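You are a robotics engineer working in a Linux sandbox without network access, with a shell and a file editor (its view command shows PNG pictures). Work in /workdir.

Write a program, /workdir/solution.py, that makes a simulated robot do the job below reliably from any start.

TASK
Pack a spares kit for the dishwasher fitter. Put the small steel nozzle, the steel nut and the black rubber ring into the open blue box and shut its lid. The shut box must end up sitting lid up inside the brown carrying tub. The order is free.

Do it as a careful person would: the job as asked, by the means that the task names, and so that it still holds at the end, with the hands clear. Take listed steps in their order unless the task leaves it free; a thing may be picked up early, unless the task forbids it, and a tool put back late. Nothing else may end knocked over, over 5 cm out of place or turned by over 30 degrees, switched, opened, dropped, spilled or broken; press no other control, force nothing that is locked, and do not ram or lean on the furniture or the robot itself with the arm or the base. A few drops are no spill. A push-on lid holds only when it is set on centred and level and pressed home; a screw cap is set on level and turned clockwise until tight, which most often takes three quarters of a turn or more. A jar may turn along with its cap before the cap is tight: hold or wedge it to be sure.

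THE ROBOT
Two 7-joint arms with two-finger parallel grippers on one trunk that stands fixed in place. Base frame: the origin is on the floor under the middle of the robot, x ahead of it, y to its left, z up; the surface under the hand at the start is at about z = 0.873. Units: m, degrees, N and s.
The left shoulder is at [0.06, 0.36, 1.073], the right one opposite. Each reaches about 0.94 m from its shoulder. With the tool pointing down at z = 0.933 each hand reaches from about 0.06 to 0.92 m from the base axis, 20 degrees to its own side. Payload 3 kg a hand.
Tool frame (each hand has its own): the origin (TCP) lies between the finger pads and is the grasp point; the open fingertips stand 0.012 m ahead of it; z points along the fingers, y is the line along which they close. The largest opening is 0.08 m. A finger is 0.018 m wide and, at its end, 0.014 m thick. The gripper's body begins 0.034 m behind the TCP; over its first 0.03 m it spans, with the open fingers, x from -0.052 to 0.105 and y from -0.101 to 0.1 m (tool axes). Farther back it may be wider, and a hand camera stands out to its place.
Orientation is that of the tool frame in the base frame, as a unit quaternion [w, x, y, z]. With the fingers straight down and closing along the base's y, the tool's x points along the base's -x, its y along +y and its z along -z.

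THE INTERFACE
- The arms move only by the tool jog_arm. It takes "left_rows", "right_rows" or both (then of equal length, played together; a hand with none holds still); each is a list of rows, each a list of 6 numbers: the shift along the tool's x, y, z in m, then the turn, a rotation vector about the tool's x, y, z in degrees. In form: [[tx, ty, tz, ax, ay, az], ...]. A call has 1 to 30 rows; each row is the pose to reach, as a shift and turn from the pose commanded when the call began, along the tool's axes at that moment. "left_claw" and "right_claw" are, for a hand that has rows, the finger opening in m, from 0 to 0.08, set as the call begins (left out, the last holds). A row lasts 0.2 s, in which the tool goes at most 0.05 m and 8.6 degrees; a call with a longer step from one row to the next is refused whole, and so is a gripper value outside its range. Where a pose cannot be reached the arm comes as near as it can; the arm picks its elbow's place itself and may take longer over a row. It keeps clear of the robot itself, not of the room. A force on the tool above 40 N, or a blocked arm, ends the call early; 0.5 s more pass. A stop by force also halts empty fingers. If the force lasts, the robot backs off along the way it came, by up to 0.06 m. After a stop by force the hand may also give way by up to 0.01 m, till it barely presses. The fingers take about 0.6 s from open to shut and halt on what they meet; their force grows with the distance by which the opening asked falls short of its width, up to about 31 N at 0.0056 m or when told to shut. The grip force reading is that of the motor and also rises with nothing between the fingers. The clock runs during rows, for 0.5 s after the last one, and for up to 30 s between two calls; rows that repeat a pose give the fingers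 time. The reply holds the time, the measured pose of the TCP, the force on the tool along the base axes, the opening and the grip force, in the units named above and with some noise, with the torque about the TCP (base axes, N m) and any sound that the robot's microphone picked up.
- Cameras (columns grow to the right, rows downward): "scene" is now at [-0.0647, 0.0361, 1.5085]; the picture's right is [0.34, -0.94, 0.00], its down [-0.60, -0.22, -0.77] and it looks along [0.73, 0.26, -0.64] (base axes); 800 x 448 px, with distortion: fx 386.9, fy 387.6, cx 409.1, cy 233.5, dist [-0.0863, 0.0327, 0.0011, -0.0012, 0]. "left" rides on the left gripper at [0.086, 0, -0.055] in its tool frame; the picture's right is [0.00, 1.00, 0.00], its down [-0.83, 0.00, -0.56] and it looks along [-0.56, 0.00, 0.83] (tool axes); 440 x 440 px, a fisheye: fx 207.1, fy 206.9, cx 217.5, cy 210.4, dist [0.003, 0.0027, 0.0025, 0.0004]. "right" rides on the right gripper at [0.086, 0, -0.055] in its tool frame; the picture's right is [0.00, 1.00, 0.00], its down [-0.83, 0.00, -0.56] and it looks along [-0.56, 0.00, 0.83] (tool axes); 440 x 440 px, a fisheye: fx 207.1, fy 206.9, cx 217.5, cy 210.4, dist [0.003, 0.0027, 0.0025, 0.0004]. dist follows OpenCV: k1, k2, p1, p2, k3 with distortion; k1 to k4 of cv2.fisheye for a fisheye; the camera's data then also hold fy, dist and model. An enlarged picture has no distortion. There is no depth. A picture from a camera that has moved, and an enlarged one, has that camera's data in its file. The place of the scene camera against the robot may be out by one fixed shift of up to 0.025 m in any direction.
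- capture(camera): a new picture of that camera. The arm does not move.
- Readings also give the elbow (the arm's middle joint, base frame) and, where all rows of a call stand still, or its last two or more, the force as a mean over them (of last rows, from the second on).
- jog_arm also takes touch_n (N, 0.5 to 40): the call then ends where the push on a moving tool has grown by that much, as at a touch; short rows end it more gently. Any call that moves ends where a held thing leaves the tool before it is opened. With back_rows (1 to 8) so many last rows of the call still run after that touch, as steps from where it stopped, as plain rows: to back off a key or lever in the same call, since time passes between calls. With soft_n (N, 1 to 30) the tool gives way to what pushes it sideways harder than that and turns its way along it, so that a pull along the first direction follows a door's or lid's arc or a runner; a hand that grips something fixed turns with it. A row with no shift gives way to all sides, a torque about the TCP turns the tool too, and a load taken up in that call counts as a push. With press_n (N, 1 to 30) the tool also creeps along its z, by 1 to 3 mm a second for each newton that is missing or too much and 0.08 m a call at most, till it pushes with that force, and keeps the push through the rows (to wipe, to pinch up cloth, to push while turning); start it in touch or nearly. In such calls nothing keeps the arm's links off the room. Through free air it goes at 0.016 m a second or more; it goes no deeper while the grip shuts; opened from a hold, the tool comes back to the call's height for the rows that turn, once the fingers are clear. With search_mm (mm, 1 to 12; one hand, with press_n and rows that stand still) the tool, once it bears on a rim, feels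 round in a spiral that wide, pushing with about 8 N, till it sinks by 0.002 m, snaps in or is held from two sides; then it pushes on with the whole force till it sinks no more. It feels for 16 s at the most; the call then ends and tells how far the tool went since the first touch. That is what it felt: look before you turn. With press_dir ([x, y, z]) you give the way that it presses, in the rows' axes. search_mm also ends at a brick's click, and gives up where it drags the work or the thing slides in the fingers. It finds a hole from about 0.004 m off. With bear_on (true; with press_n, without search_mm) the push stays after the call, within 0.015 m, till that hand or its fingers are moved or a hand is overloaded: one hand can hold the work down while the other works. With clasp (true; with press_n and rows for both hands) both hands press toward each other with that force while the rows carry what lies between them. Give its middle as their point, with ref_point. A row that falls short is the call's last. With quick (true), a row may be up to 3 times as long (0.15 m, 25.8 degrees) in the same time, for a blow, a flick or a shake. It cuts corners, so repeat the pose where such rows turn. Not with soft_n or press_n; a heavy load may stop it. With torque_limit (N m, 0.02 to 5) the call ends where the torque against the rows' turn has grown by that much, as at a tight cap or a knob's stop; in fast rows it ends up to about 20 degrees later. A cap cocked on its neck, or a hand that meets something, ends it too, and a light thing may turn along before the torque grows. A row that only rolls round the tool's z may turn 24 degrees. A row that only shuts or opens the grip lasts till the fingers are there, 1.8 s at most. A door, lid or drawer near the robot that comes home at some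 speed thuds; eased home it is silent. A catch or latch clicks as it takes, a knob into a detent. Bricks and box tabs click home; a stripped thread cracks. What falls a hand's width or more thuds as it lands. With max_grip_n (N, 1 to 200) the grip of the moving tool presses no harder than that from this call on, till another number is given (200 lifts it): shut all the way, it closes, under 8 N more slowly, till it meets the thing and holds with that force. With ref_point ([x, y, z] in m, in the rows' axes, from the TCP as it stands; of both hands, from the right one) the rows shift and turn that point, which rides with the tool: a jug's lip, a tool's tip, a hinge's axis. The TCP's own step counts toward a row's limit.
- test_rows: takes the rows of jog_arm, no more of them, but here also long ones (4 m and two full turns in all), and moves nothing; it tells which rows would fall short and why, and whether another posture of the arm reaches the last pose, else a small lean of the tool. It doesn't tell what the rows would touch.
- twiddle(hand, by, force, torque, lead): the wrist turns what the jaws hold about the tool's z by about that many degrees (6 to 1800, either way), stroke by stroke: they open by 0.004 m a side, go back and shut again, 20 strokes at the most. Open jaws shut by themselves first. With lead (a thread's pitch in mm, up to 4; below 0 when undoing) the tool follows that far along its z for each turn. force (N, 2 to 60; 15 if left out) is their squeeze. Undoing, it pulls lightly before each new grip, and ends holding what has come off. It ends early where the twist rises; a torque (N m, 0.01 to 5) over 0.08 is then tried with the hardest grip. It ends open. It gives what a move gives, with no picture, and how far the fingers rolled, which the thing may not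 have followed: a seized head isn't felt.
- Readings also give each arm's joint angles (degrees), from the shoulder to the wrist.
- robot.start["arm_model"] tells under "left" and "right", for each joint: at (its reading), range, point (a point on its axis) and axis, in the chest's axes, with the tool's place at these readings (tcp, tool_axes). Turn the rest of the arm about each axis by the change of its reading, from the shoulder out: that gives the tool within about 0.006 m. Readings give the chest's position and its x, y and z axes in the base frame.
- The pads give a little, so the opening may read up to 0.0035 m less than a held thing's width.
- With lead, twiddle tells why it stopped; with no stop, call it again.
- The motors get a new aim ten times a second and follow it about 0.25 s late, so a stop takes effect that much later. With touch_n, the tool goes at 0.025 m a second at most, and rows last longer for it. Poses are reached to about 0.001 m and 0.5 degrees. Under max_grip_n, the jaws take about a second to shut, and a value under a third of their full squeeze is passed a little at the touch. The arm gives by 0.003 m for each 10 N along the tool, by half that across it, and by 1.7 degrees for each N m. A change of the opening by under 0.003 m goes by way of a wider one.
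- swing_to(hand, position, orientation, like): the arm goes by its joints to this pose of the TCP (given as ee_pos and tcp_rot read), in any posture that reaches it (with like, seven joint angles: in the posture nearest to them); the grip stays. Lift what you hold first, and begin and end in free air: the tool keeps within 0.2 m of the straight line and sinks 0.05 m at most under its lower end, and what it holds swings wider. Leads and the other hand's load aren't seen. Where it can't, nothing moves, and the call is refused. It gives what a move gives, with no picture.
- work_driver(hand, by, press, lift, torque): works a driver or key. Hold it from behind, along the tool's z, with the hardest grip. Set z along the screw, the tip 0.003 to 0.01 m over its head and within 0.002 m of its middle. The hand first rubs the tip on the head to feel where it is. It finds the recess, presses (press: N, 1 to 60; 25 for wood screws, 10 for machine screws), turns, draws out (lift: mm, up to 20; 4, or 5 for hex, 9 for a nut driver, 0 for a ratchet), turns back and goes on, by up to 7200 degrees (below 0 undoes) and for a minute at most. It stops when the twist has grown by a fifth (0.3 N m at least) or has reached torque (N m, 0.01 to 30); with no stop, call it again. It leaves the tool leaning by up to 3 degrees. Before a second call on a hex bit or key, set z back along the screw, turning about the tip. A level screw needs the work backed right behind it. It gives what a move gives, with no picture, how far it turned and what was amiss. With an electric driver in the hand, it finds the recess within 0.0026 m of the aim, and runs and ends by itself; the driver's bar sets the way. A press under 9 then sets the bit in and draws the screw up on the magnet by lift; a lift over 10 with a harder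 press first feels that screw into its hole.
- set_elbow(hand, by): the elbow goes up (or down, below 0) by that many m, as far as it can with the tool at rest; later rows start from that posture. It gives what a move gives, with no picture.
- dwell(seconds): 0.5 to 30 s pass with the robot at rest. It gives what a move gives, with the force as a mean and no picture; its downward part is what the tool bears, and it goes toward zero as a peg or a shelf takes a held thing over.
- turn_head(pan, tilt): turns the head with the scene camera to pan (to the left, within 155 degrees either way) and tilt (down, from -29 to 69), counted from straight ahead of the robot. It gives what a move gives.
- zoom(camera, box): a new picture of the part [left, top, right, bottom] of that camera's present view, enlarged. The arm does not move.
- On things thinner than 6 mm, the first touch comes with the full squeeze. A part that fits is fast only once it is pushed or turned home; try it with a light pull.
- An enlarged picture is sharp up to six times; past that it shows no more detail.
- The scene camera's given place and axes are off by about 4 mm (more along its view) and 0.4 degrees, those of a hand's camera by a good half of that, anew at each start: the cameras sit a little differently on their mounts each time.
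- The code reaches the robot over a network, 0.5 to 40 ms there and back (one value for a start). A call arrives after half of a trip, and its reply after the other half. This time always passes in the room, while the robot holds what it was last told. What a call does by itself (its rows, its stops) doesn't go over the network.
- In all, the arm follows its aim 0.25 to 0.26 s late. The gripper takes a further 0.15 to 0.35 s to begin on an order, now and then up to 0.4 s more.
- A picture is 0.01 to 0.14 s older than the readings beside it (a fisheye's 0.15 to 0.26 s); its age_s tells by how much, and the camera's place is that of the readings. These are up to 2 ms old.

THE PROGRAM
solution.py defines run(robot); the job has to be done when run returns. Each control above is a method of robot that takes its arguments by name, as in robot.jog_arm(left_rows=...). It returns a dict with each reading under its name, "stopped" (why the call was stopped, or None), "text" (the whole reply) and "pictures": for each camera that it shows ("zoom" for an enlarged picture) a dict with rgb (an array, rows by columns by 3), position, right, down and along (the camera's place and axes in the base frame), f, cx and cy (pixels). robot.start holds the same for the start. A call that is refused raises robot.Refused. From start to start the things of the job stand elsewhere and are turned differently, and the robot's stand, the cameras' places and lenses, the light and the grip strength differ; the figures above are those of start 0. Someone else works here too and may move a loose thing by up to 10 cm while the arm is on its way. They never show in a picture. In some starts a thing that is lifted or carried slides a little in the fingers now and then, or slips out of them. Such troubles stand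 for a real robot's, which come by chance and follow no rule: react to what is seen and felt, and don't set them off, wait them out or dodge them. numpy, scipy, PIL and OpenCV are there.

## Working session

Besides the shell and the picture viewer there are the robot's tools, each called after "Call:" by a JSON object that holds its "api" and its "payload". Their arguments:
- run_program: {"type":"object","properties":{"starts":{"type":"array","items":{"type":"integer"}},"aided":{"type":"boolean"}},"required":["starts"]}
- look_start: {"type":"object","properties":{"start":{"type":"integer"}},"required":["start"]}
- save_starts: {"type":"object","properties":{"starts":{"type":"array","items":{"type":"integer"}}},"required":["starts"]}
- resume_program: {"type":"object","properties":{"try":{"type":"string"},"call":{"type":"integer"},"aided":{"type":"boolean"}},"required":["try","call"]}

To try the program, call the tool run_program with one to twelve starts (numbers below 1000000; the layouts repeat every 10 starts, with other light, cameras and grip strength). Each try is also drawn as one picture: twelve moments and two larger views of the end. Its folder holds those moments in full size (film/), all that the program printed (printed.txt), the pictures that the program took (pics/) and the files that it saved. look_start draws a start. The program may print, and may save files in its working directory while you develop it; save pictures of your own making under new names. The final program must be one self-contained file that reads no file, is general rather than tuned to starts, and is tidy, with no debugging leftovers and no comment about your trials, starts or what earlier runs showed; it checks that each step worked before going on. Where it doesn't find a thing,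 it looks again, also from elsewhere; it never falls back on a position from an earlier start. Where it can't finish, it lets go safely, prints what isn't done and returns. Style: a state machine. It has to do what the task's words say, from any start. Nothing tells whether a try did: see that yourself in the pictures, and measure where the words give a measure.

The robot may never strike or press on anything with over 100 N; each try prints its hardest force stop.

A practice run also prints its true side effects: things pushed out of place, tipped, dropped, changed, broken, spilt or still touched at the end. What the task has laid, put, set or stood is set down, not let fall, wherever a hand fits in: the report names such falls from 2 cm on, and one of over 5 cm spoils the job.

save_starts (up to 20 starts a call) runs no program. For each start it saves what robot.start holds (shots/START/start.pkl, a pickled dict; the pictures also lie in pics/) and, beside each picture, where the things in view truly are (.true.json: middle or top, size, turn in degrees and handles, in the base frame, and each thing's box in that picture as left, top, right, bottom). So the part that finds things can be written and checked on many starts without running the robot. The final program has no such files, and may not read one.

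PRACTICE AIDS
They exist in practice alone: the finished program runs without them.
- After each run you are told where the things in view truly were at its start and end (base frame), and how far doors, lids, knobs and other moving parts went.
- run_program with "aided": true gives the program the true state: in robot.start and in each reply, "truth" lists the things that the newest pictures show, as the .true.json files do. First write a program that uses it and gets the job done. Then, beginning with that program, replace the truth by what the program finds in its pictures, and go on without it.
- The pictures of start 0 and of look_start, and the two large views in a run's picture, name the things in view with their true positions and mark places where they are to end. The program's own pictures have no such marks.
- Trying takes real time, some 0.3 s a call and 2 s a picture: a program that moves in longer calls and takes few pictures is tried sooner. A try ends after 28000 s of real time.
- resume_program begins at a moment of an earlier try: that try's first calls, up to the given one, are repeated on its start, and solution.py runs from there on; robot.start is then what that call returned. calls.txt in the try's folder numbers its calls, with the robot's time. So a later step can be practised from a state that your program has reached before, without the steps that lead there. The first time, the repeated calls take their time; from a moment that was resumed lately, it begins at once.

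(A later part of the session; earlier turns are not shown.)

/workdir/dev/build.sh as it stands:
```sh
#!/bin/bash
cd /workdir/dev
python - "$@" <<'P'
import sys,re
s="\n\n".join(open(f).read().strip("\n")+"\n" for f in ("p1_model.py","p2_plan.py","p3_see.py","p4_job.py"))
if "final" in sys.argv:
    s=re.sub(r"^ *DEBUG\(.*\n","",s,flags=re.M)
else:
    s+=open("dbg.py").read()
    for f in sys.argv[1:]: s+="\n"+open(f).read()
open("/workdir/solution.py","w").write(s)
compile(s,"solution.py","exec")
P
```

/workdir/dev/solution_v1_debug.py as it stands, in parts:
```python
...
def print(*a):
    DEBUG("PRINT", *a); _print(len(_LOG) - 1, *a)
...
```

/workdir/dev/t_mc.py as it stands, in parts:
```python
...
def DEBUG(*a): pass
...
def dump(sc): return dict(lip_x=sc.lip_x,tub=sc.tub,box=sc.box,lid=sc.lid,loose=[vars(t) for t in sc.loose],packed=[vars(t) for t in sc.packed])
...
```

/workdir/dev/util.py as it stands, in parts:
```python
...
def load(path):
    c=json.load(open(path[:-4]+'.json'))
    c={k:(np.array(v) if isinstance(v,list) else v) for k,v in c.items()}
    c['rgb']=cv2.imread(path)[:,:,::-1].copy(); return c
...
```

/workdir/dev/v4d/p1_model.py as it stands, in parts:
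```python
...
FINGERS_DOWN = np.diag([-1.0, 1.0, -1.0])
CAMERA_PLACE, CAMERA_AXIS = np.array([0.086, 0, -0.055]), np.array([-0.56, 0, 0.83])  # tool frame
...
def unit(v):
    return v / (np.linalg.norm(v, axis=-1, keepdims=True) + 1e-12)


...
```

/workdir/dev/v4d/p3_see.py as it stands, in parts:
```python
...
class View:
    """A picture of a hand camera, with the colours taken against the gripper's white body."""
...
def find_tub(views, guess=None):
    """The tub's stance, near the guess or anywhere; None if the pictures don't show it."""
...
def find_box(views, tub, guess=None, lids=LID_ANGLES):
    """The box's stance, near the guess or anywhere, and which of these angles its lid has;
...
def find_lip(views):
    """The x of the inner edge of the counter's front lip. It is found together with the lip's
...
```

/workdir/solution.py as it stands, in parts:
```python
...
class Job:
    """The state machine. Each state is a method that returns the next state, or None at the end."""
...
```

View /workdir/runs/051_start101/film.png

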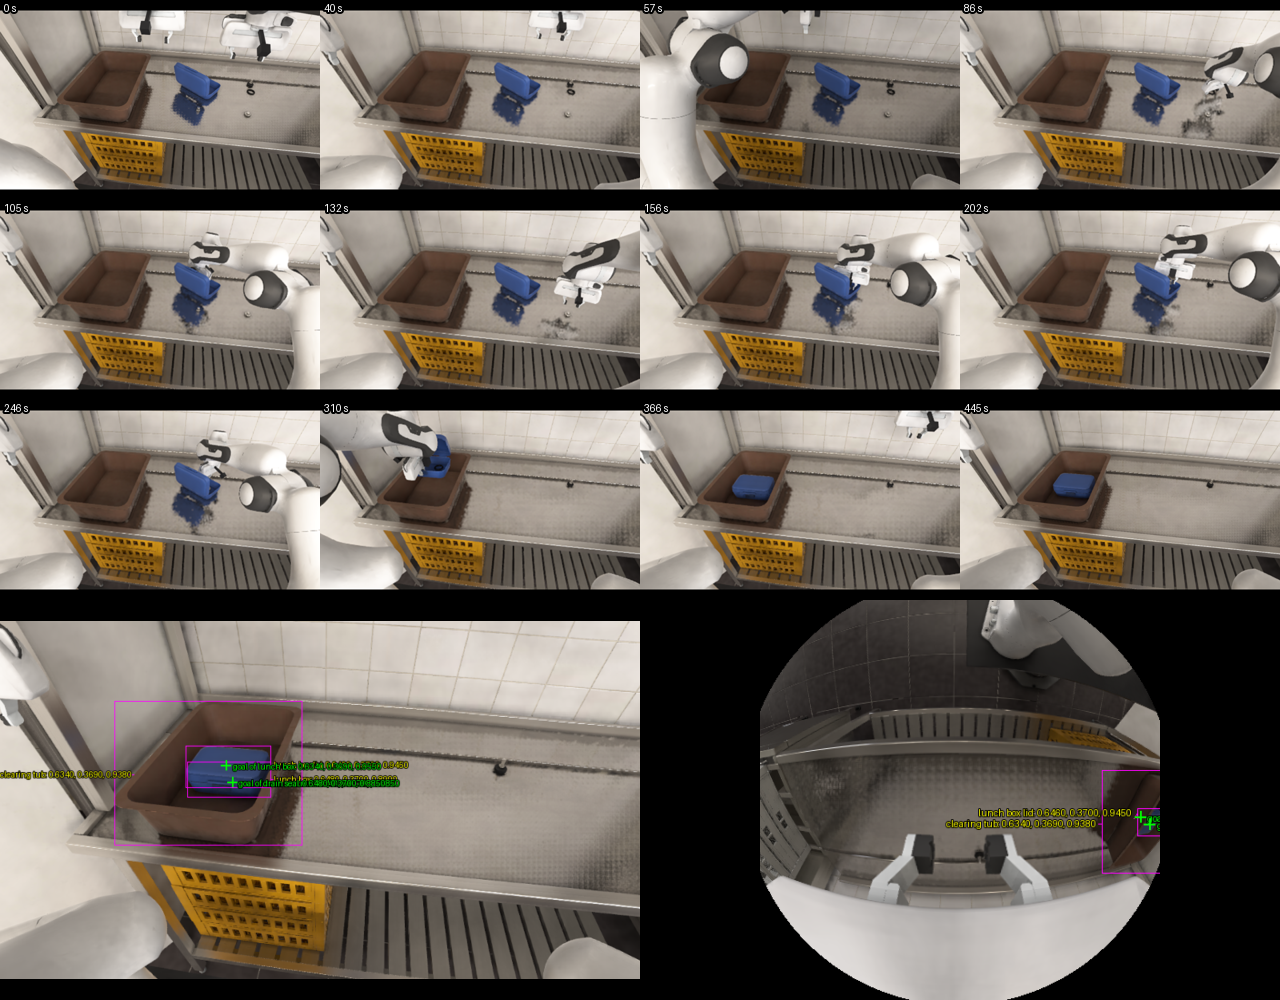

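```bash
cd /workdir/runs; cat 051_start101/calls.txt | cut -c1-150 | sed -n 85,190p
```

```text
85 184.9 s jog_arm
86 186.6 s jog_arm
87 188.5 s jog_arm
88 190.0 s jog_arm
89 196.6 s jog_arm
90 198.7 s jog_arm
91 202.4 s jog_arm
92 202.4 s capture
93 204.0 s jog_arm
94 207.3 s jog_arm
95 210.2 s jog_arm
96 210.9 s jog_arm
97 212.8 s jog_arm
98 214.3 s jog_arm
99 219.3 s jog_arm
100 219.3 s capture
101 222.5 s zoom
102 232.1 s jog_arm
103 238.6 s jog_arm
104 239.5 s jog_arm
105 239.5 s capture
106 241.3 s jog_arm
107 244.2 s jog_arm
108 245.9 s jog_arm
109 247.8 s jog_arm
110 249.7 s jog_arm
111 253.0 s jog_arm
112 254.1 s jog_arm
113 257.6 s jog_arm
114 260.1 s jog_arm
115 261.6 s jog_arm
116 262.9 s jog_arm
117 265.2 s jog_arm
118 266.8 s jog_arm
119 272.1 s jog_arm
120 272.1 s capture
121 274.4 s zoom
122 280.8 s jog_arm
123 282.2 s set_elbow
124 286.9 s jog_arm
125 293.0 s jog_arm
126 293.0 s capture
127 294.8 s jog_arm
128 297.9 s jog_arm
129 300.1 s jog_arm
130 302.0 s jog_arm
131 303.5 s jog_arm
132 310.0 s jog_arm
133 314.7 s jog_arm
134 315.8 s jog_arm
135 319.1 s jog_arm
136 321.2 s jog_arm
137 322.7 s jog_arm
138 324.4 s jog_arm
139 326.8 s jog_arm
140 328.3 s jog_arm
141 332.1 s jog_arm
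142 332.1 s capture
143 335.4 s jog_arm
144 338.9 s jog_arm
145 338.9 s capture
146 341.4 s jog_arm
147 341.5 s capture
148 345.2 s jog_arm
149 346.1 s set_elbow
150 349.2 s jog_arm
151 349.2 s capture
152 351.8 s jog_arm
153 351.8 s capture
154 366.0 s jog_arm
155 366.1 s capture
156 366.1 s zoom
157 370.3 s jog_arm
158 371.1 s set_elbow
159 374.2 s jog_arm
160 379.1 s jog_arm
161 379.1 s capture
162 382.8 s jog_arm
163 386.3 s jog_arm
164 388.6 s jog_arm
165 395.1 s jog_arm
166 396.1 s jog_arm
167 398.0 s jog_arm
168 399.5 s jog_arm
169 401.0 s jog_arm
170 401.0 s capture
171 402.5 s zoom
172 405.9 s jog_arm
173 407.2 s jog_arm
174 410.5 s jog_arm
175 413.8 s jog_arm
176 415.3 s jog_arm
177 417.1 s jog_arm
178 417.1 s capture
179 421.7 s jog_arm
180 425.4 s jog_arm
181 428.3 s jog_arm
182 431.8 s jog_arm
183 432.9 s jog_arm
184 434.2 s jog_arm
185 437.3 s jog_arm
186 437.4 s capture
187 441.5 s jog_arm
188 444.8 s jog_arm
```

Call:
{"api": "run_program", "payload": {"starts": [111,112,113,114,115,116,117,118,119,120,121,122]}}

```text
start 111: the program ran to its end; ended at 336 s after 150 calls; force stops 0; side effects: none; picture: runs/052_start111/film.png
truly, at the start (base frame, m): rinse nozzle middle [0.554, -0.099, 0.885], turned -155.0 degrees; lunch box middle [0.744, -0.11, 0.894], turned 53.0 degrees; wash arm nut middle [0.556, -0.351, 0.881], turned -78.0 degrees; drain seal middle [0.748, -0.417, 0.876], turned -98.0 degrees; clearing tub middle [0.634, 0.369, 0.938], turned 179.0 degrees; lunch box lid middle [0.655, -0.043, 0.983], turned to 105.0 degrees (shut 0.0, open 105.0)
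truly, at the end (base frame, m): rinse nozzle middle [0.606, 0.398, 0.894], turned 125.0 degrees; lunch box middle [0.638, 0.376, 0.899], turned -90.0 degrees; wash arm nut middle [0.627, 0.427, 0.89], turned -166.0 degrees; drain seal middle [0.63, 0.335, 0.885], turned -149.0 degrees; clearing tub middle [0.634, 0.369, 0.938], turned 179.0 degrees; lunch box lid middle [0.635, 0.376, 0.945], turned to -0.0 degrees (shut 0.0, open 105.0)
truly, parts that move: lunch box lid turns from 0 (shut) to 105 (open) degrees: 105 at the start, -0 to 105 on the way, -0 at the end
The kit is packed, shut and in the tub.

start 112: the program ran to its end; ended at 283 s after 124 calls; force stops 0; side effects: none; picture: runs/052_start112/film.png
truly, at the start (base frame, m): rinse nozzle middle [0.47, 0.05, 0.885], turned -171.0 degrees; lunch box middle [0.718, -0.005, 0.894], turned -68.0 degrees; wash arm nut middle [0.538, -0.097, 0.881], turned 72.0 degrees; drain seal middle [0.632, -0.299, 0.876], turned 143.0 degrees; clearing tub middle [0.666, 0.424, 0.938], turned -74.0 degrees; lunch box lid middle [0.821, 0.037, 0.983], turned to 105.0 degrees (shut 0.0, open 105.0)
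truly, at the end (base frame, m): rinse nozzle middle [0.719, 0.329, 0.894], turned 92.0 degrees; lunch box middle [0.7, 0.329, 0.899], turned -163.0 degrees; wash arm nut middle [0.747, 0.363, 0.89], turned -27.0 degrees; drain seal middle [0.66, 0.325, 0.885], turned 50.0 degrees; clearing tub middle [0.666, 0.424, 0.938], turned -74.0 degrees; lunch box lid middle [0.699, 0.331, 0.945], turned to -0.0 degrees (shut 0.0, open 105.0)
truly, parts that move: lunch box lid turns from 0 (shut) to 105 (open) degrees: 105 at the start, -0 to 105 on the way, -0 at the end
The kit is packed, shut and in the tub.

start 113: the program ran to its end; ended at 311 s after 131 calls; force stops 0; side effects: none; picture: runs/052_start113/film.png
truly, at the start (base frame, m): rinse nozzle middle [0.388, -0.007, 0.885], turned -129.0 degrees; lunch box middle [0.685, -0.115, 0.894], turned 44.0 degrees; wash arm nut middle [0.453, -0.111, 0.881], turned 1.0 degrees; drain seal middle [0.586, -0.39, 0.876], turned 72.0 degrees; clearing tub middle [0.555, 0.333, 0.938], turned -107.0 degrees; lunch box lid middle [0.607, -0.035, 0.983], turned to 105.0 degrees (shut 0.0, open 105.0)
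truly, at the end (base frame, m): rinse nozzle middle [0.579, 0.337, 0.894], turned -99.0 degrees; lunch box middle [0.561, 0.353, 0.899], turned 73.0 degrees; wash arm nut middle [0.558, 0.306, 0.89], turned 180.0 degrees; drain seal middle [0.582, 0.393, 0.885], turned 105.0 degrees; clearing tub middle [0.555, 0.333, 0.938], turned -107.0 degrees; lunch box lid middle [0.564, 0.352, 0.945], turned to -0.0 degrees (shut 0.0, open 105.0)
truly, parts that move: lunch box lid turns from 0 (shut) to 105 (open) degrees: 105 at the start, -0 to 105 on the way, -0 at the end
The kit is packed, shut and in the tub.

start 114: the program ran to its end; ended at 377 s after 154 calls; force stops 0; side effects: none; picture: runs/052_start114/film.png
truly, at the start (base frame, m): rinse nozzle middle [0.547, -0.06, 0.885], turned -16.0 degrees; lunch box middle [0.572, -0.234, 0.894], turned 89.0 degrees; wash arm nut middle [0.494, -0.395, 0.881], turned 139.0 degrees; drain seal middle [0.517, -0.46, 0.876], turned -174.0 degrees; clearing tub middle [0.547, 0.247, 0.938], turned -87.0 degrees; lunch box lid middle [0.46, -0.232, 0.983], turned to 105.0 degrees (shut 0.0, open 105.0)
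truly, at the end (base frame, m): rinse nozzle middle [0.579, 0.218, 0.894], turned -22.0 degrees; lunch box middle [0.542, 0.247, 0.899], turned 3.0 degrees; wash arm nut middle [0.592, 0.24, 0.89], turned -159.0 degrees; drain seal middle [0.496, 0.239, 0.885], turned -120.0 degrees; clearing tub middle [0.547, 0.247, 0.938], turned -87.0 degrees; lunch box lid middle [0.542, 0.244, 0.945], turned to -0.0 degrees (shut 0.0, open 105.0)
truly, parts that move: lunch box lid turns from 0 (shut) to 105 (open) degrees: 105 at the start, -0 to 105 on the way, -0 at the end
The kit is packed, shut and in the tub.

start 115: the program ran to its end; ended at 398 s after 169 calls; force stops 0; side effects: none; picture: runs/052_start115/film.png
truly, at the start (base frame, m): rinse nozzle middle [0.53, -0.303, 0.885], turned 146.0 degrees; lunch box middle [0.764, -0.236, 0.894], turned 103.0 degrees; wash arm nut middle [0.487, -0.205, 0.881], turned -70.0 degrees; drain seal middle [0.591, -0.456, 0.876], turned -135.0 degrees; clearing tub middle [0.585, 0.318, 0.938], turned -105.0 degrees; lunch box lid middle [0.655, -0.261, 0.983], turned to 105.0 degrees (shut 0.0, open 105.0); levelling foot middle [0.724, -0.511, 0.894], turned -90.0 degrees
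truly, at the end (base frame, m): rinse nozzle middle [0.57, 0.364, 0.894], turned -29.0 degrees; lunch box middle [0.594, 0.338, 0.899], turned -106.0 degrees; wash arm nut middle [0.589, 0.397, 0.89], turned 45.0 degrees; drain seal middle [0.567, 0.286, 0.885], turned 115.0 degrees; clearing tub middle [0.585, 0.318, 0.938], turned -105.0 degrees; lunch box lid middle [0.592, 0.339, 0.945], turned to -0.0 degrees (shut 0.0, open 105.0)
truly, parts that move: lunch box lid turns from 0 (shut) to 105 (open) degrees: 105 at the start, -0 to 105 on the way, -0 at the end
grip: stopped in row 5 (right hand): the held thing left the tool; the commanded pose is now the measured one
The kit is packed, shut and in the tub.

start 116: the program ran to its end; ended at 405 s after 192 calls; force stops 0; side effects: none; picture: runs/052_start116/film.png
truly, at the start (base frame, m): rinse nozzle middle [0.574, -0.425, 0.885], turned 12.0 degrees; lunch box middle [0.685, -0.26, 0.894], turned 84.0 degrees; wash arm nut middle [0.441, -0.189, 0.881], turned 0.0 degrees; drain seal middle [0.807, -0.416, 0.876], turned -78.0 degrees; clearing tub middle [0.655, 0.159, 0.938], turned 86.0 degrees; lunch box lid middle [0.574, -0.248, 0.983], turned to 105.0 degrees (shut 0.0, open 105.0)
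truly, at the end (base frame, m): rinse nozzle middle [0.622, 0.164, 0.898], turned -24.0 degrees; lunch box middle [0.655, 0.158, 0.899], turned -4.0 degrees; wash arm nut middle [0.606, 0.142, 0.89], turned -83.0 degrees; drain seal middle [0.695, 0.148, 0.885], turned -32.0 degrees; clearing tub middle [0.655, 0.159, 0.938], turned 86.0 degrees; lunch box lid middle [0.655, 0.156, 0.945], turned to -0.0 degrees (shut 0.0, open 105.0)
truly, parts that move: lunch box lid turns from 0 (shut) to 105 (open) degrees: 105 at the start, -0 to 105 on the way, -0 at the end
inspect: a part that was set down is not to be seen in the box
The nozzle was set down in the box, but couldn't be made out there afterwards.
The kit is packed, shut and in the tub.

start 117: the program ran to its end; ended at 303 s after 128 calls; force stops 0; side effects: none; picture: runs/052_start117/film.png
truly, at the start (base frame, m): rinse nozzle middle [0.558, -0.194, 0.885], turned -78.0 degrees; lunch box middle [0.761, -0.211, 0.894], turned 177.0 degrees; wash arm nut middle [0.414, -0.145, 0.881], turned -167.0 degrees; drain seal middle [0.57, -0.423, 0.876], turned 85.0 degrees; clearing tub middle [0.625, 0.155, 0.938], turned -8.0 degrees; lunch box lid middle [0.755, -0.323, 0.983], turned to 105.0 degrees (shut 0.0, open 105.0)
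truly, at the end (base frame, m): rinse nozzle middle [0.628, 0.177, 0.894], turned -90.0 degrees; lunch box middle [0.646, 0.154, 0.899], turned 172.0 degrees; wash arm nut middle [0.587, 0.183, 0.89], turned -132.0 degrees; drain seal middle [0.689, 0.154, 0.885], turned 51.0 degrees; clearing tub middle [0.625, 0.155, 0.938], turned -8.0 degrees; lunch box lid middle [0.647, 0.157, 0.945], turned to -0.0 degrees (shut 0.0, open 105.0)
truly, parts that move: lunch box lid turns from 0 (shut) to 105 (open) degrees: 105 at the start, -0 to 105 on the way, -0 at the end
The kit is packed, shut and in the tub.

start 118: the program ran to its end; ended at 377 s after 164 calls; force stops 0; side effects: none; picture: runs/052_start118/film.png
truly, at the start (base frame, m): rinse nozzle middle [0.439, -0.297, 0.885], turned -9.0 degrees; lunch box middle [0.632, -0.222, 0.894], turned 78.0 degrees; wash arm nut middle [0.626, -0.466, 0.881], turned -144.0 degrees; drain seal middle [0.792, -0.39, 0.876], turned 177.0 degrees; clearing tub middle [0.69, 0.2, 0.938], turned -98.0 degrees; lunch box lid middle [0.522, -0.2, 0.983], turned to 105.0 degrees (shut 0.0, open 105.0)
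truly, at the end (base frame, m): rinse nozzle middle [0.712, 0.183, 0.894], turned 14.0 degrees; lunch box middle [0.684, 0.18, 0.899], turned -8.0 degrees; wash arm nut middle [0.735, 0.15, 0.89], turned 125.0 degrees; drain seal middle [0.641, 0.164, 0.885], turned 45.0 degrees; clearing tub middle [0.69, 0.2, 0.938], turned -98.0 degrees; lunch box lid middle [0.683, 0.178, 0.945], turned to -0.0 degrees (shut 0.0, open 105.0)
truly, parts that move: lunch box lid turns from 0 (shut) to 105 (open) degrees: 105 at the start, -0 to 105 on the way, -0 at the end
grip: stopped in row 3 (right hand): the held thing left the tool; the commanded pose is now the measured one
The kit is packed, shut and in the tub.

start 119: the program ran to its end; ended at 316 s after 134 calls; force stops 0; side effects: none; picture: runs/052_start119/film.png
truly, at the start (base frame, m): rinse nozzle middle [0.468, -0.004, 0.885], turned -125.0 degrees; lunch box middle [0.668, -0.237, 0.894], turned -145.0 degrees; wash arm nut middle [0.474, -0.185, 0.881], turned 169.0 degrees; drain seal middle [0.543, -0.45, 0.876], turned -25.0 degrees; clearing tub middle [0.537, 0.293, 0.938], turned -89.0 degrees; lunch box lid middle [0.733, -0.328, 0.983], turned to 105.0 degrees (shut 0.0, open 105.0)
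truly, at the end (base frame, m): rinse nozzle middle [0.543, 0.286, 0.894], turned 80.0 degrees; lunch box middle [0.534, 0.292, 0.899], turned -179.0 degrees; wash arm nut middle [0.585, 0.311, 0.89], turned 127.0 degrees; drain seal middle [0.492, 0.298, 0.885], turned -63.0 degrees; clearing tub middle [0.537, 0.293, 0.938], turned -89.0 degrees; lunch box lid middle [0.534, 0.295, 0.945], turned to -0.0 degrees (shut 0.0, open 105.0)
truly, parts that move: lunch box lid turns from 0 (shut) to 105 (open) degrees: 105 at the start, -0 to 105 on the way, -0 at the end
The kit is packed, shut and in the tub.

start 120: the program ran to its end; ended at 490 s after 206 calls; force stops 0; side effects: none; picture: runs/052_start120/film.png
truly, at the start (base frame, m): rinse nozzle middle [0.512, 0.023, 0.885], turned 102.0 degrees; lunch box middle [0.647, -0.067, 0.894], turned 114.0 degrees; wash arm nut middle [0.416, -0.21, 0.881], turned -173.0 degrees; drain seal middle [0.445, -0.27, 0.876], turned 76.0 degrees; clearing tub middle [0.65, 0.35, 0.938], turned -86.0 degrees; lunch box lid middle [0.545, -0.112, 0.983], turned to 105.0 degrees (shut 0.0, open 105.0)
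truly, at the end (base frame, m): rinse nozzle middle [0.637, 0.271, 0.894], turned 130.0 degrees; lunch box middle [0.654, 0.332, 0.899], turned -86.0 degrees; wash arm nut middle [0.631, 0.304, 0.89], turned 46.0 degrees; drain seal middle [0.649, 0.372, 0.885], turned 124.0 degrees; clearing tub middle [0.65, 0.351, 0.938], turned -86.0 degrees; lunch box lid middle [0.652, 0.332, 0.945], turned to -0.0 degrees (shut 0.0, open 105.0)
truly, parts that move: lunch box lid turns from 0 (shut) to 105 (open) degrees: 105 at the start, -0 to 105 on the way, -0 at the end
reach: the box or its lid is not where it should be
choose: no free way was found to move a part or the box
The kit is packed, shut and in the tub.

start 121: the program ran to its end; ended at 351 s after 150 calls; force stops 0; side effects: none; picture: runs/052_start121/film.png
truly, at the start (base frame, m): rinse nozzle middle [0.554, -0.099, 0.885], turned -155.0 degrees; lunch box middle [0.744, -0.11, 0.894], turned 53.0 degrees; wash arm nut middle [0.556, -0.351, 0.881], turned -78.0 degrees; drain seal middle [0.748, -0.417, 0.876], turned -98.0 degrees; clearing tub middle [0.634, 0.369, 0.938], turned 179.0 degrees; lunch box lid middle [0.655, -0.043, 0.983], turned to 105.0 degrees (shut 0.0, open 105.0)
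truly, at the end (base frame, m): rinse nozzle middle [0.636, 0.409, 0.894], turned -153.0 degrees; lunch box middle [0.637, 0.374, 0.899], turned -91.0 degrees; wash arm nut middle [0.619, 0.43, 0.89], turned 142.0 degrees; drain seal middle [0.628, 0.332, 0.885], turned -147.0 degrees; clearing tub middle [0.634, 0.369, 0.938], turned 179.0 degrees; lunch box lid middle [0.634, 0.374, 0.945], turned to -0.0 degrees (shut 0.0, open 105.0)
truly, parts that move: lunch box lid turns from 0 (shut) to 105 (open) degrees: 105 at the start, -0 to 105 on the way, -0 at the end
The kit is packed, shut and in the tub.

start 122: the program ran to its end; ended at 287 s after 125 calls; force stops 0; side effects: none; picture: runs/052_start122/film.png
truly, at the start (base frame, m): rinse nozzle middle [0.47, 0.05, 0.885], turned -171.0 degrees; lunch box middle [0.718, -0.005, 0.894], turned -68.0 degrees; wash arm nut middle [0.538, -0.097, 0.881], turned 72.0 degrees; drain seal middle [0.632, -0.299, 0.876], turned 143.0 degrees; clearing tub middle [0.666, 0.424, 0.938], turned -74.0 degrees; lunch box lid middle [0.821, 0.038, 0.983], turned to 105.0 degrees (shut 0.0, open 105.0)
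truly, at the end (base frame, m): rinse nozzle middle [0.725, 0.337, 0.894], turned 91.0 degrees; lunch box middle [0.694, 0.329, 0.899], turned -164.0 degrees; wash arm nut middle [0.744, 0.366, 0.89], turned -26.0 degrees; drain seal middle [0.651, 0.326, 0.885], turned 50.0 degrees; clearing tub middle [0.666, 0.424, 0.938], turned -74.0 degrees; lunch box lid middle [0.693, 0.331, 0.945], turned to -0.0 degrees (shut 0.0, open 105.0)
truly, parts that move: lunch box lid turns from 0 (shut) to 105 (open) degrees: 105 at the start, -0 to 105 on the way, -0 at the end
The kit is packed, shut and in the tub.
```

View /workdir/runs/052_start120/film.png

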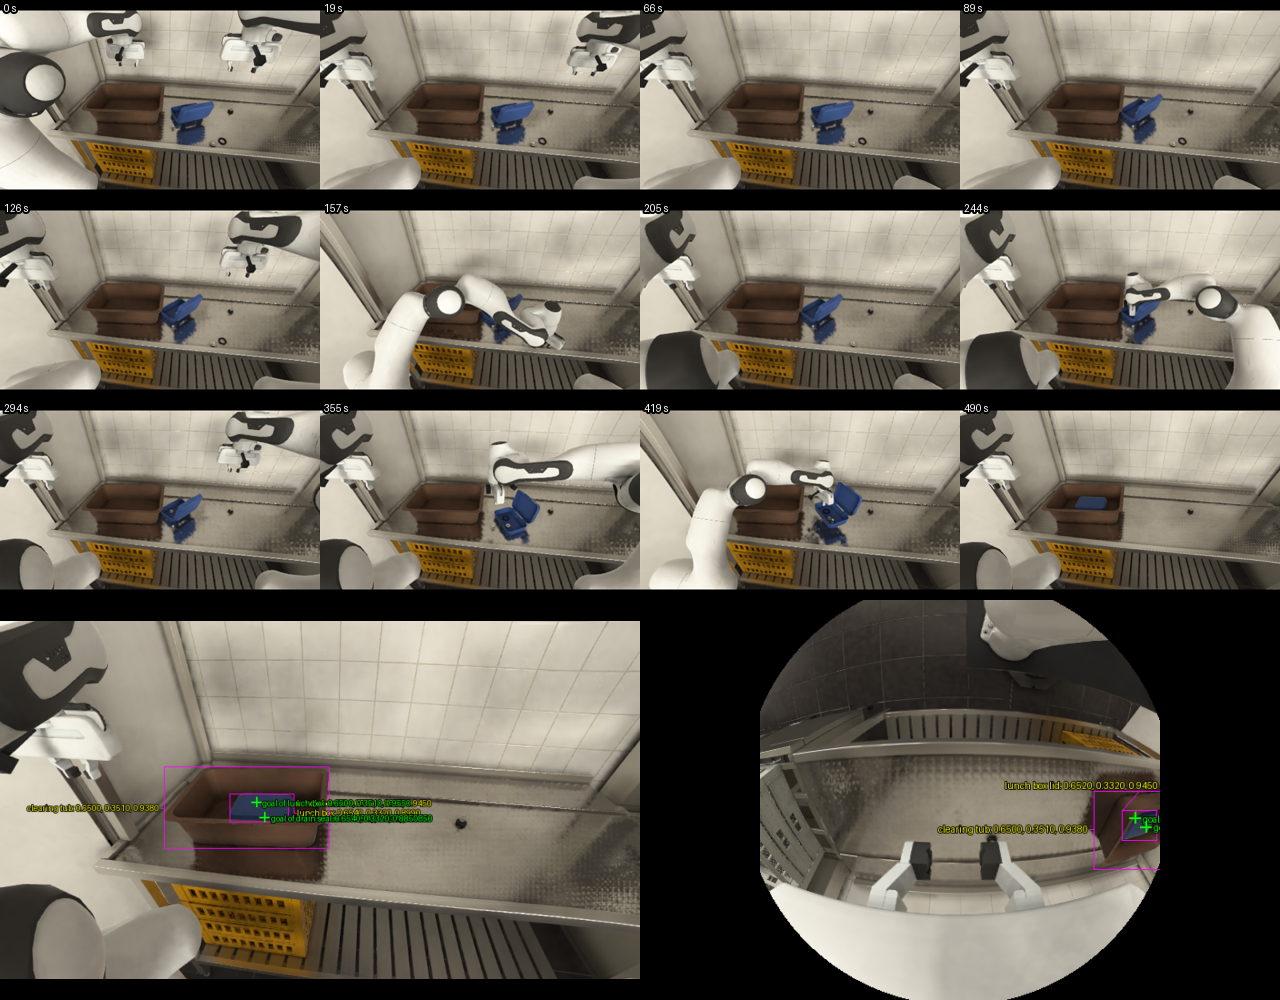

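```bash
cd /workdir/runs; ls 052_start116/pics | grep png | tr '\n' ' '; echo; ls 052_start120/pics | grep png | tr '\n' ' '; cat ../dev/mont.py; cat ../dev/t_mc2.py
```

```text
000_left.png 000_right.png 000_scene.png 005_left.png 007_left.png 012_right.png 015_right.png 018_right.png 019_zoom.png 020_zoom.png 021_zoom.png 022_zoom.png 028_right.png 029_zoom.png 040_right.png 050_right.png 051_zoom.png 058_right.png 059_zoom.png 071_right.png 081_right.png 082_zoom.png 087_right.png 088_zoom.png 097_right.png 107_right.png 108_zoom.png 114_left.png 116_left.png 121_right.png 123_right.png 126_right.png 127_zoom.png 128_zoom.png 129_zoom.png 130_zoom.png 131_zoom.png 132_zoom.png 133_zoom.png 134_zoom.png 136_right.png 137_zoom.png 138_zoom.png 139_zoom.png 142_right.png 143_zoom.png 144_zoom.png 146_right.png 147_zoom.png 150_right.png 151_zoom.png 152_zoom.png 153_zoom.png 154_zoom.png 158_left.png 159_zoom.png 160_zoom.png 162_zoom.png 163_zoom.png 164_zoom.png 165_zoom.png 169_right.png 170_zoom.png 173_right.png 174_zoom.png 176_right.png 177_zoom.png 179_right.png 180_zoom.png 182_right.png 183_zoom.png 187_right.png 205_right.png 206_zoom.png 216_left.png 225_left.png 
000_left.png 000_right.png 000_scene.png 005_left.png 007_left.png 012_right.png 015_right.png 018_right.png 019_zoom.png 020_zoom.png 021_zoom.png 022_zoom.png 023_zoom.png 024_zoom.png 026_zoom.png 028_right.png 029_zoom.png 038_left.png 044_left.png 047_left.png 052_right.png 054_right.png 057_right.png 058_zoom.png 059_zoom.png 060_zoom.png 061_zoom.png 062_zoom.png 070_left.png 071_zoom.png 082_left.png 092_left.png 093_zoom.png 100_right.png 101_zoom.png 111_right.png 120_right.png 121_zoom.png 127_left.png 129_left.png 134_right.png 136_right.png 139_right.png 140_zoom.png 141_zoom.png 142_zoom.png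 143_zoom.png 144_zoom.png 145_zoom.png 146_zoom.png 148_right.png 149_zoom.png 150_zoom.png 155_right.png 171_right.png 172_zoom.png 177_right.png 178_zoom.png 187_right.png 195_right.png 196_zoom.png 202_left.png 220_left.png 221_zoom.png 228_left.png 237_left.png import sys,cv2,numpy as np
out,cols,w=sys.argv[1],int(sys.argv[2]),int(sys.argv[3])
ims=[cv2.imread(f) for f in sys.argv[4:]]
ims=[cv2.resize(i,(w,int(i.shape[0]*w/i.shape[1])),interpolation=cv2.INTER_AREA if w<i.shape[1] else cv2.INTER_CUBIC) for i in ims]
h=max(i.shape[0] for i in ims)
ims=[np.pad(i,((0,h-i.shape[0]),(0,0),(0,0))) for i in ims]
for i,f in zip(ims,sys.argv[4:]): cv2.putText(i,f.split('/')[-1][:-4],(4,14),0,0.45,(0,255,255),1)
while len(ims)%cols: ims.append(ims[0]*0)
cv2.imwrite(out,np.vstack([np.hstack(ims[i:i+cols]) for i in range(0,len(ims),cols)]))
from t_mc import *
def random_scene(rng):
    U=rng.uniform
    while True:
        lip=U(0.33,0.45)
        tub=np.array([lip+U(0.15,0.30),U(0.15,0.43),COUNTER_Z,90+U(-20,20) if U()<0.8 else U(-12,12)])
        foot=to_world(tub,outline(TUB_RIM,TUB_FLANGE+TUB_TAPER*TUB_HEIGHT,0,0.02))
        if foot[:,0].min()<lip or foot[:,0].max()>lip+LIP_TO_RAIL or to_world(tub,outline(TUB_RIM,0,0,0.02))[:,1].max()>HOUSING_Y+0.01: continue
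        box=np.array([lip+U(0.15,0.38),U(-0.28,0.02),COUNTER_Z,U(-180,180)])
        sc=Scene(lip,tub,box)
        if box_clearance(sc,box[None])[0]<0.0: continue
        ok=True
        for kind,(a,b,c,d) in dict(nut=(0.02,0.3,-0.47,-0.08),nozzle=(0.03,0.25,-0.43,0.06),ring=(0.05,0.42,-0.47,-0.25),foot=(0.32,0.43,-0.62,-0.22)).items():
            for _ in range(50):
                t=Thing(kind,np.array([lip+U(a,b),U(c,d),COUNTER_Z]),*SIZES[kind]); p=t.place+0.01*UP
                flat=np.vstack(box_points(105,0.01)); flat=to_world(box,flat)
                if min([np.linalg.norm((o.place-t.place)[:2])-o.radius for o in sc.loose]+[np.linalg.norm((flat-p)[:,:2],axis=1).min(),rim_distance(TUB_RIM,to_local(tub,p)),rim_distance(BOX_RIM,to_local(box,p))])>t.radius+0.02 and sc.distance(p)>t.radius:
                    sc=sc.with_loose(t); break
            else: ok=False
        if ok: return sc
def two(i):
    rng=np.random.default_rng(1000+i); t=time.time(); sc0=random_scene(rng)
    what=(None,None,'box','part')[i%4]
    ok,log,sc=simulate(sc0,rng,what,rng.integers(0,2))
    print(i,'ok  ' if ok else 'FAIL',' '.join(log),f'{time.time()-t:.0f}s',flush=True)
    if not ok: pickle.dump(dump(sc),open(f'/tmp/stuck2_{i}.pkl','wb'))
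    return ok
if __name__=='__main__':
    from multiprocessing import Pool
    with Pool(1 if VERB else 2) as p: r=p.map(two,eval(sys.argv[1]),1)
    print(sum(r),'of',len(r))
```

```bash
cd /workdir/runs/052_start116/pics; python ../../../dev/mont.py /tmp/m116.png 3 420 082_zoom.png 088_zoom.png 097_right.png 108_zoom.png 183_zoom.png 206_zoom.png
```

```text
(no output)
```

View /tmp/m116.png

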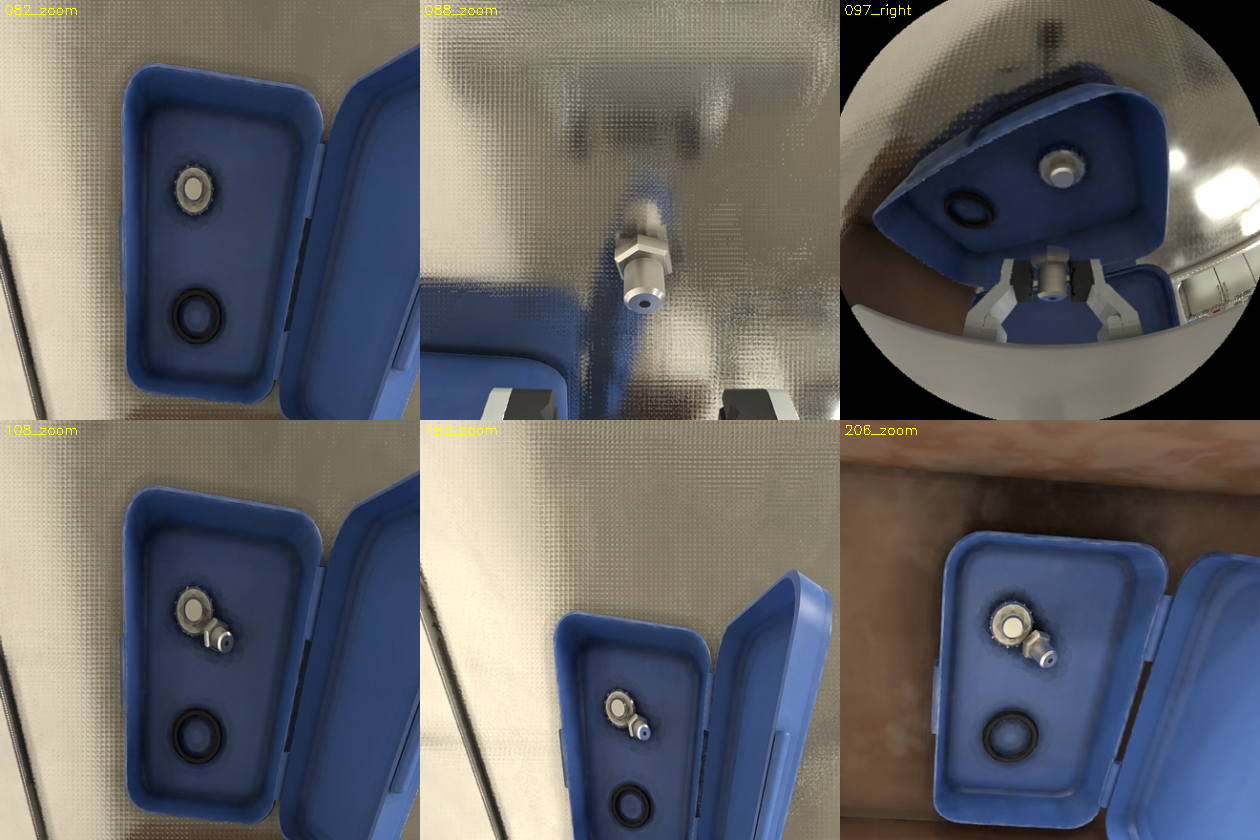

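```bash
cd /workdir/dev; cp ../solution.py v4d/solution_final.py; cat t_mc.py; cat > x11.py <<'P'

_plan = Job.plan
_n = [0]
def _saving(self, planner, purpose):
    sc = self.scene
    pickle.dump(dict(lip_x=sc.lip_x, tub=sc.tub, box=sc.box, lid=sc.lid, failures=sc.failures,
        loose=[vars(t) for t in sc.loose], packed=[vars(t) for t in sc.packed]), open(f"scene{_n[0]:02d}.pkl", "wb"))
    DEBUG("scene saved", _n[0]); _n[0] += 1
    return _plan(self, planner, purpose)
Job.plan = _saving
P
./build.sh x11.py
```

```text
import sys,time,pickle,os
os.environ['OMP_NUM_THREADS']='1'; os.environ['OPENBLAS_NUM_THREADS']='1'
exec(open('/workdir/dev/p1_model.py').read()); exec(open('/workdir/dev/p2_plan.py').read())
def DEBUG(*a): pass
VERB=os.environ.get('VERB'); np.set_printoptions(suppress=True,linewidth=250)
NAMES = {'nut': 'wash arm nut', 'nozzle': 'rinse nozzle', 'ring': 'drain seal','foot':'levelling foot'}
def layouts():
    if os.path.exists('/tmp/layouts.pkl'): return pickle.load(open('/tmp/layouts.pkl','rb'))
    from t_see0 import shots,view_of,find_lip
    out=[]
    for n in range(10):
        L=pickle.load(open(f'/workdir/runs/017_start2{n}/log.pkl','rb')); T={}
        for l in L:
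            for t in l[2].get('truth',[]): T.setdefault(t['name'],t)
        run=('018' if n<2 else '019')+f'_start3{n}'
        out.append((find_lip([view_of(x) for x in shots(run)[:4]]),T))
    pickle.dump(out,open('/tmp/layouts.pkl','wb')); return out
def scene_of(n):
    lip,T=layouts()[n]
    st=lambda n: np.array([*T[n]['centre'][:2],COUNTER_Z,T[n]['yaw']])
    return Scene(lip,st('clearing tub'),st('lunch box'),loose=[Thing(k,np.array([*T[v]['centre'][:2],COUNTER_Z]),*SIZES[k]) for k,v in NAMES.items() if v in T])
def real_tub(sc,p):
    q=to_local(sc.tub,p); above=q[...,2]-TUB_HEIGHT; out=rim_distance(TUB_RIM,q)
    wall=corner_distance(out+TUB_FLANGE-0.004-TUB_TAPER*np.minimum(above,0),above)
    return np.minimum(wall,corner_distance(out,np.abs(above+0.008)-0.008))
def plan(sc,planner):
    for s in (0,0.006):
        m=planner(replace(sc,slack=s))
        if m: return m,s
    return None,0
def perturb(sc,what,rng,gap=0.004,far=0.1):
    nt=lambda s: replace(s,tub=np.array([9,9,0,0.]))
    for _ in range(300):
        a=rng.uniform(0,2*np.pi); d=rng.uniform(0.4*far,far)*np.array([np.cos(a),np.sin(a),0])
        if what=='box':
            new=replace(sc,box=sc.box+np.r_[d,rng.uniform(-30,30)])
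            if box_clearance(nt(new),new.box[None])[0]+0.01>gap and real_tub(sc,to_world(new.box,np.vstack(box_points(105,0.01)))).min()>gap and not new.in_tub(new.box): return new
        else:
            t=[t for t in sc.loose if t.kind==what][0]; t=replace(t,place=t.place+d); rest=sc.without(what)
            p=t.place+0.01*UP
            if min(nt(rest).distance(p),real_tub(sc,p),box_distance(to_local(sc.box,p),105))>t.radius+gap and not sc.in_tub(p) and not sc.in_box(p): return sc.with_loose(t)
    return sc
def simulate(sc,rng,what=None,when=0,**k):
    log=[]
    for step in range(12):
        if sc.in_tub(sc.box) and not sc.parts:
            ok=bool(plan(sc,plan_lid_push)[0] and plan(sc,plan_lid_press)[0]); return ok,log+([] if ok else ['LID']),sc
        m,slack=plan(sc,plan_next_move)
        if not m: return False,log+['STUCK'],sc
        kind=m.load.kind
        if VERB:
            rest=sc.without(kind); E=Load(part_opening(m.load.part) if m.load.part else WALL_OPENING)
            print('   ',m.hand,kind,m.take.round(3),m.leave.round(3),'cost',round(m.cost,2),'gaps',approach_clearance(rest,m.hand,m.take[None],E).round(3),approach_clearance(rest,m.hand,m.leave[None],m.load).round(3), '' if m.load.part else (m.load.box_grip.round(3),stance_under(m.leave,m.load.box_grip).round(3)))
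        if what and step>=when and not sc.in_tub(sc.box) and (what=='box' or kind!='box'):
            sc=perturb(sc,'box' if what=='box' else kind,rng,**k); log.append('*'+('box' if what=='box' else kind)); what=None; continue
        if m.load.part: sc=sc.with_packed(replace(m.load.part,place=m.leave[:3]+np.r_[rng.normal(0,0.003,2),0]))
        else: sc=replace(sc,box=stance_under(m.leave,m.load.box_grip)+np.r_[rng.normal(0,0.003,2),0,rng.normal(0,0.7)])
        log.append(m.hand[0]+'.'+kind+('T' if sc.in_tub(sc.box) else '')+('!' if slack else '')+(f'^{m.take[5]:.0f}/{m.leave[5]:.0f}' if m.take[5] or m.leave[5] else ''))
    return False,log+['LOOP'],sc
def dump(sc): return dict(lip_x=sc.lip_x,tub=sc.tub,box=sc.box,lid=sc.lid,loose=[vars(t) for t in sc.loose],packed=[vars(t) for t in sc.packed])
def undump(d): return Scene(**{**d,'loose':[Thing(**t) for t in d['loose']],'packed':[Thing(**t) for t in d['packed']]})
def one(i):
    rng=np.random.default_rng(i); t=time.time()
    what=(None,'box','part','box')[(i//10)%4] if i<40 else ('box','part','box')[(i//10)%3]
    ok,log,sc=simulate(scene_of(i%10),rng,what,0 if (i//10)%2 else rng.integers(0,4))
    print(i,'ok  ' if ok else 'FAIL',' '.join(log),f'{time.time()-t:.0f}s',flush=True)
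    if not ok: pickle.dump(dump(sc),open(f'/tmp/stuck_{i}.pkl','wb'))
    return ok
if __name__=='__main__':
    layouts()
    from multiprocessing import Pool
    with Pool(1 if VERB else 2) as p: r=p.map(one,eval(sys.argv[1]),1)
    print(sum(r),'of',len(r))
```

Call:
{"api": "run_program", "payload": {"starts": [120], "aided": true}}

```text
start 120: the program ran to its end; ended at 357 s after 156 calls; force stops 0; side effects: none; picture: runs/053_start120/film.png
truly, at the start (base frame, m): rinse nozzle middle [0.512, 0.023, 0.885], turned 102.0 degrees; lunch box middle [0.647, -0.067, 0.894], turned 114.0 degrees; wash arm nut middle [0.416, -0.21, 0.881], turned -173.0 degrees; drain seal middle [0.445, -0.27, 0.876], turned 76.0 degrees; clearing tub middle [0.65, 0.35, 0.938], turned -86.0 degrees; lunch box lid middle [0.545, -0.112, 0.983], turned to 105.0 degrees (shut 0.0, open 105.0)
truly, at the end (base frame, m): rinse nozzle middle [0.637, 0.375, 0.894], turned 173.0 degrees; lunch box middle [0.654, 0.351, 0.899], turned -176.0 degrees; wash arm nut middle [0.596, 0.372, 0.89], turned -129.0 degrees; drain seal middle [0.696, 0.357, 0.885], turned 30.0 degrees; clearing tub middle [0.65, 0.35, 0.938], turned -86.0 degrees; lunch box lid middle [0.654, 0.354, 0.945], turned to -0.0 degrees (shut 0.0, open 105.0)
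truly, parts that move: lunch box lid turns from 0 (shut) to 105 (open) degrees: 105 at the start, -0 to 105 on the way, -0 at the end
156 The kit is packed, shut and in the tub.
cpu 62 pics 39
```

```bash
cd /workdir/dev; cat ../runs/052_start120/pics/120_right.json; echo; cat > t_120.py <<'P'
from t_mc import *
import json
exec(open('p3_see.py').read())
D='/workdir/runs/052_start120/pics/'
def view(n,white=None,opening=0.03):
    j=json.load(open(D+n+'.json')); j['rgb']=cv2.imread(D+n+'.png')[...,::-1]
    if 'f' not in j: j['f']=j['fx']
    return j
j=view('120_right'); print({k:v for k,v in j.items() if k!='rgb'})
P
python t_120.py
```

```text
{"position": [0.6187, 0.0212, 1.2248], "right": [-1.0, 0.0033, 0.0004], "down": [0.003, 0.8284, 0.56], "along": [0.0015, 0.56, -0.8284], "f": 207.1, "cx": 217.5, "cy": 210.4, "fy": 206.9, "dist": [0.003, 0.0027, 0.0025, 0.0004], "model": "fisheye", "age_s": 0.229}
{'position': [0.6187, 0.0212, 1.2248], 'right': [-1.0, 0.0033, 0.0004], 'down': [0.003, 0.8284, 0.56], 'along': [0.0015, 0.56, -0.8284], 'f': 207.1, 'cx': 217.5, 'cy': 210.4, 'fy': 206.9, 'dist': [0.003, 0.0027, 0.0025, 0.0004], 'model': 'fisheye', 'age_s': 0.229}
```

```bash
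cd /workdir/dev; cat > t_120.py <<'P'
from t_mc import *
import json
exec(open('p3_see.py').read())
D='/workdir/runs/052_start120/pics/'
def view(n,opening=0.03):
    j=json.load(open(D+n+'.json')); j['rgb']=cv2.imread(D+n+'.png')[...,::-1]
    r,d,a=(np.array(j[k]) for k in ('right','down','along'))
    X=unit(-0.83*d-0.56*a); Z=unit(-0.56*d+0.83*a); Y=np.cross(Z,X); ax=np.array([X,Y,Z]).T
    p=np.array(j['position'])-ax@CAMERA_PLACE
    return View(j,np.r_[p,Rotation.from_matrix(ax@FINGERS_DOWN).as_euler('ZXY',degrees=True)],opening)
if __name__=='__main__':
    for grp in (('044_left','047_left','052_right','054_right'),('127_left','129_left','134_right','136_right')):
        vs=[view(n) for n in grp]; tub=find_tub(vs); print(find_lip(vs),tub,find_box(vs,tub))
    box=find_box(vs,tub)[0]
    print(find_box([view('120_right')],tub,box))
    print(find_box([view('171_right')],tub))
P
python t_120.py; python mont.py /tmp/m120.png 3 420 ../runs/052_start120/pics/{120_right,121_zoom,134_right,155_right,171_right,177_right}.png
```

```text
0.3960000000000002 [ 0.65011933  0.35243691  0.873      94.16361016] (array([  0.6662143 ,   0.00657841,   0.873     , 138.15603986]), 105.0)
0.3960000000000002 [ 0.65095963  0.35315662  0.873      94.09976733] (array([  0.66709654,   0.00784328,   0.873     , 137.09599852]), 105.0)
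(array([  0.67138925,   0.01484873,   0.873     , 138.12297305]), 105.0)
(array([  0.57776663,  -0.07555781,   0.873     , 208.73800186]), 105.0)
```

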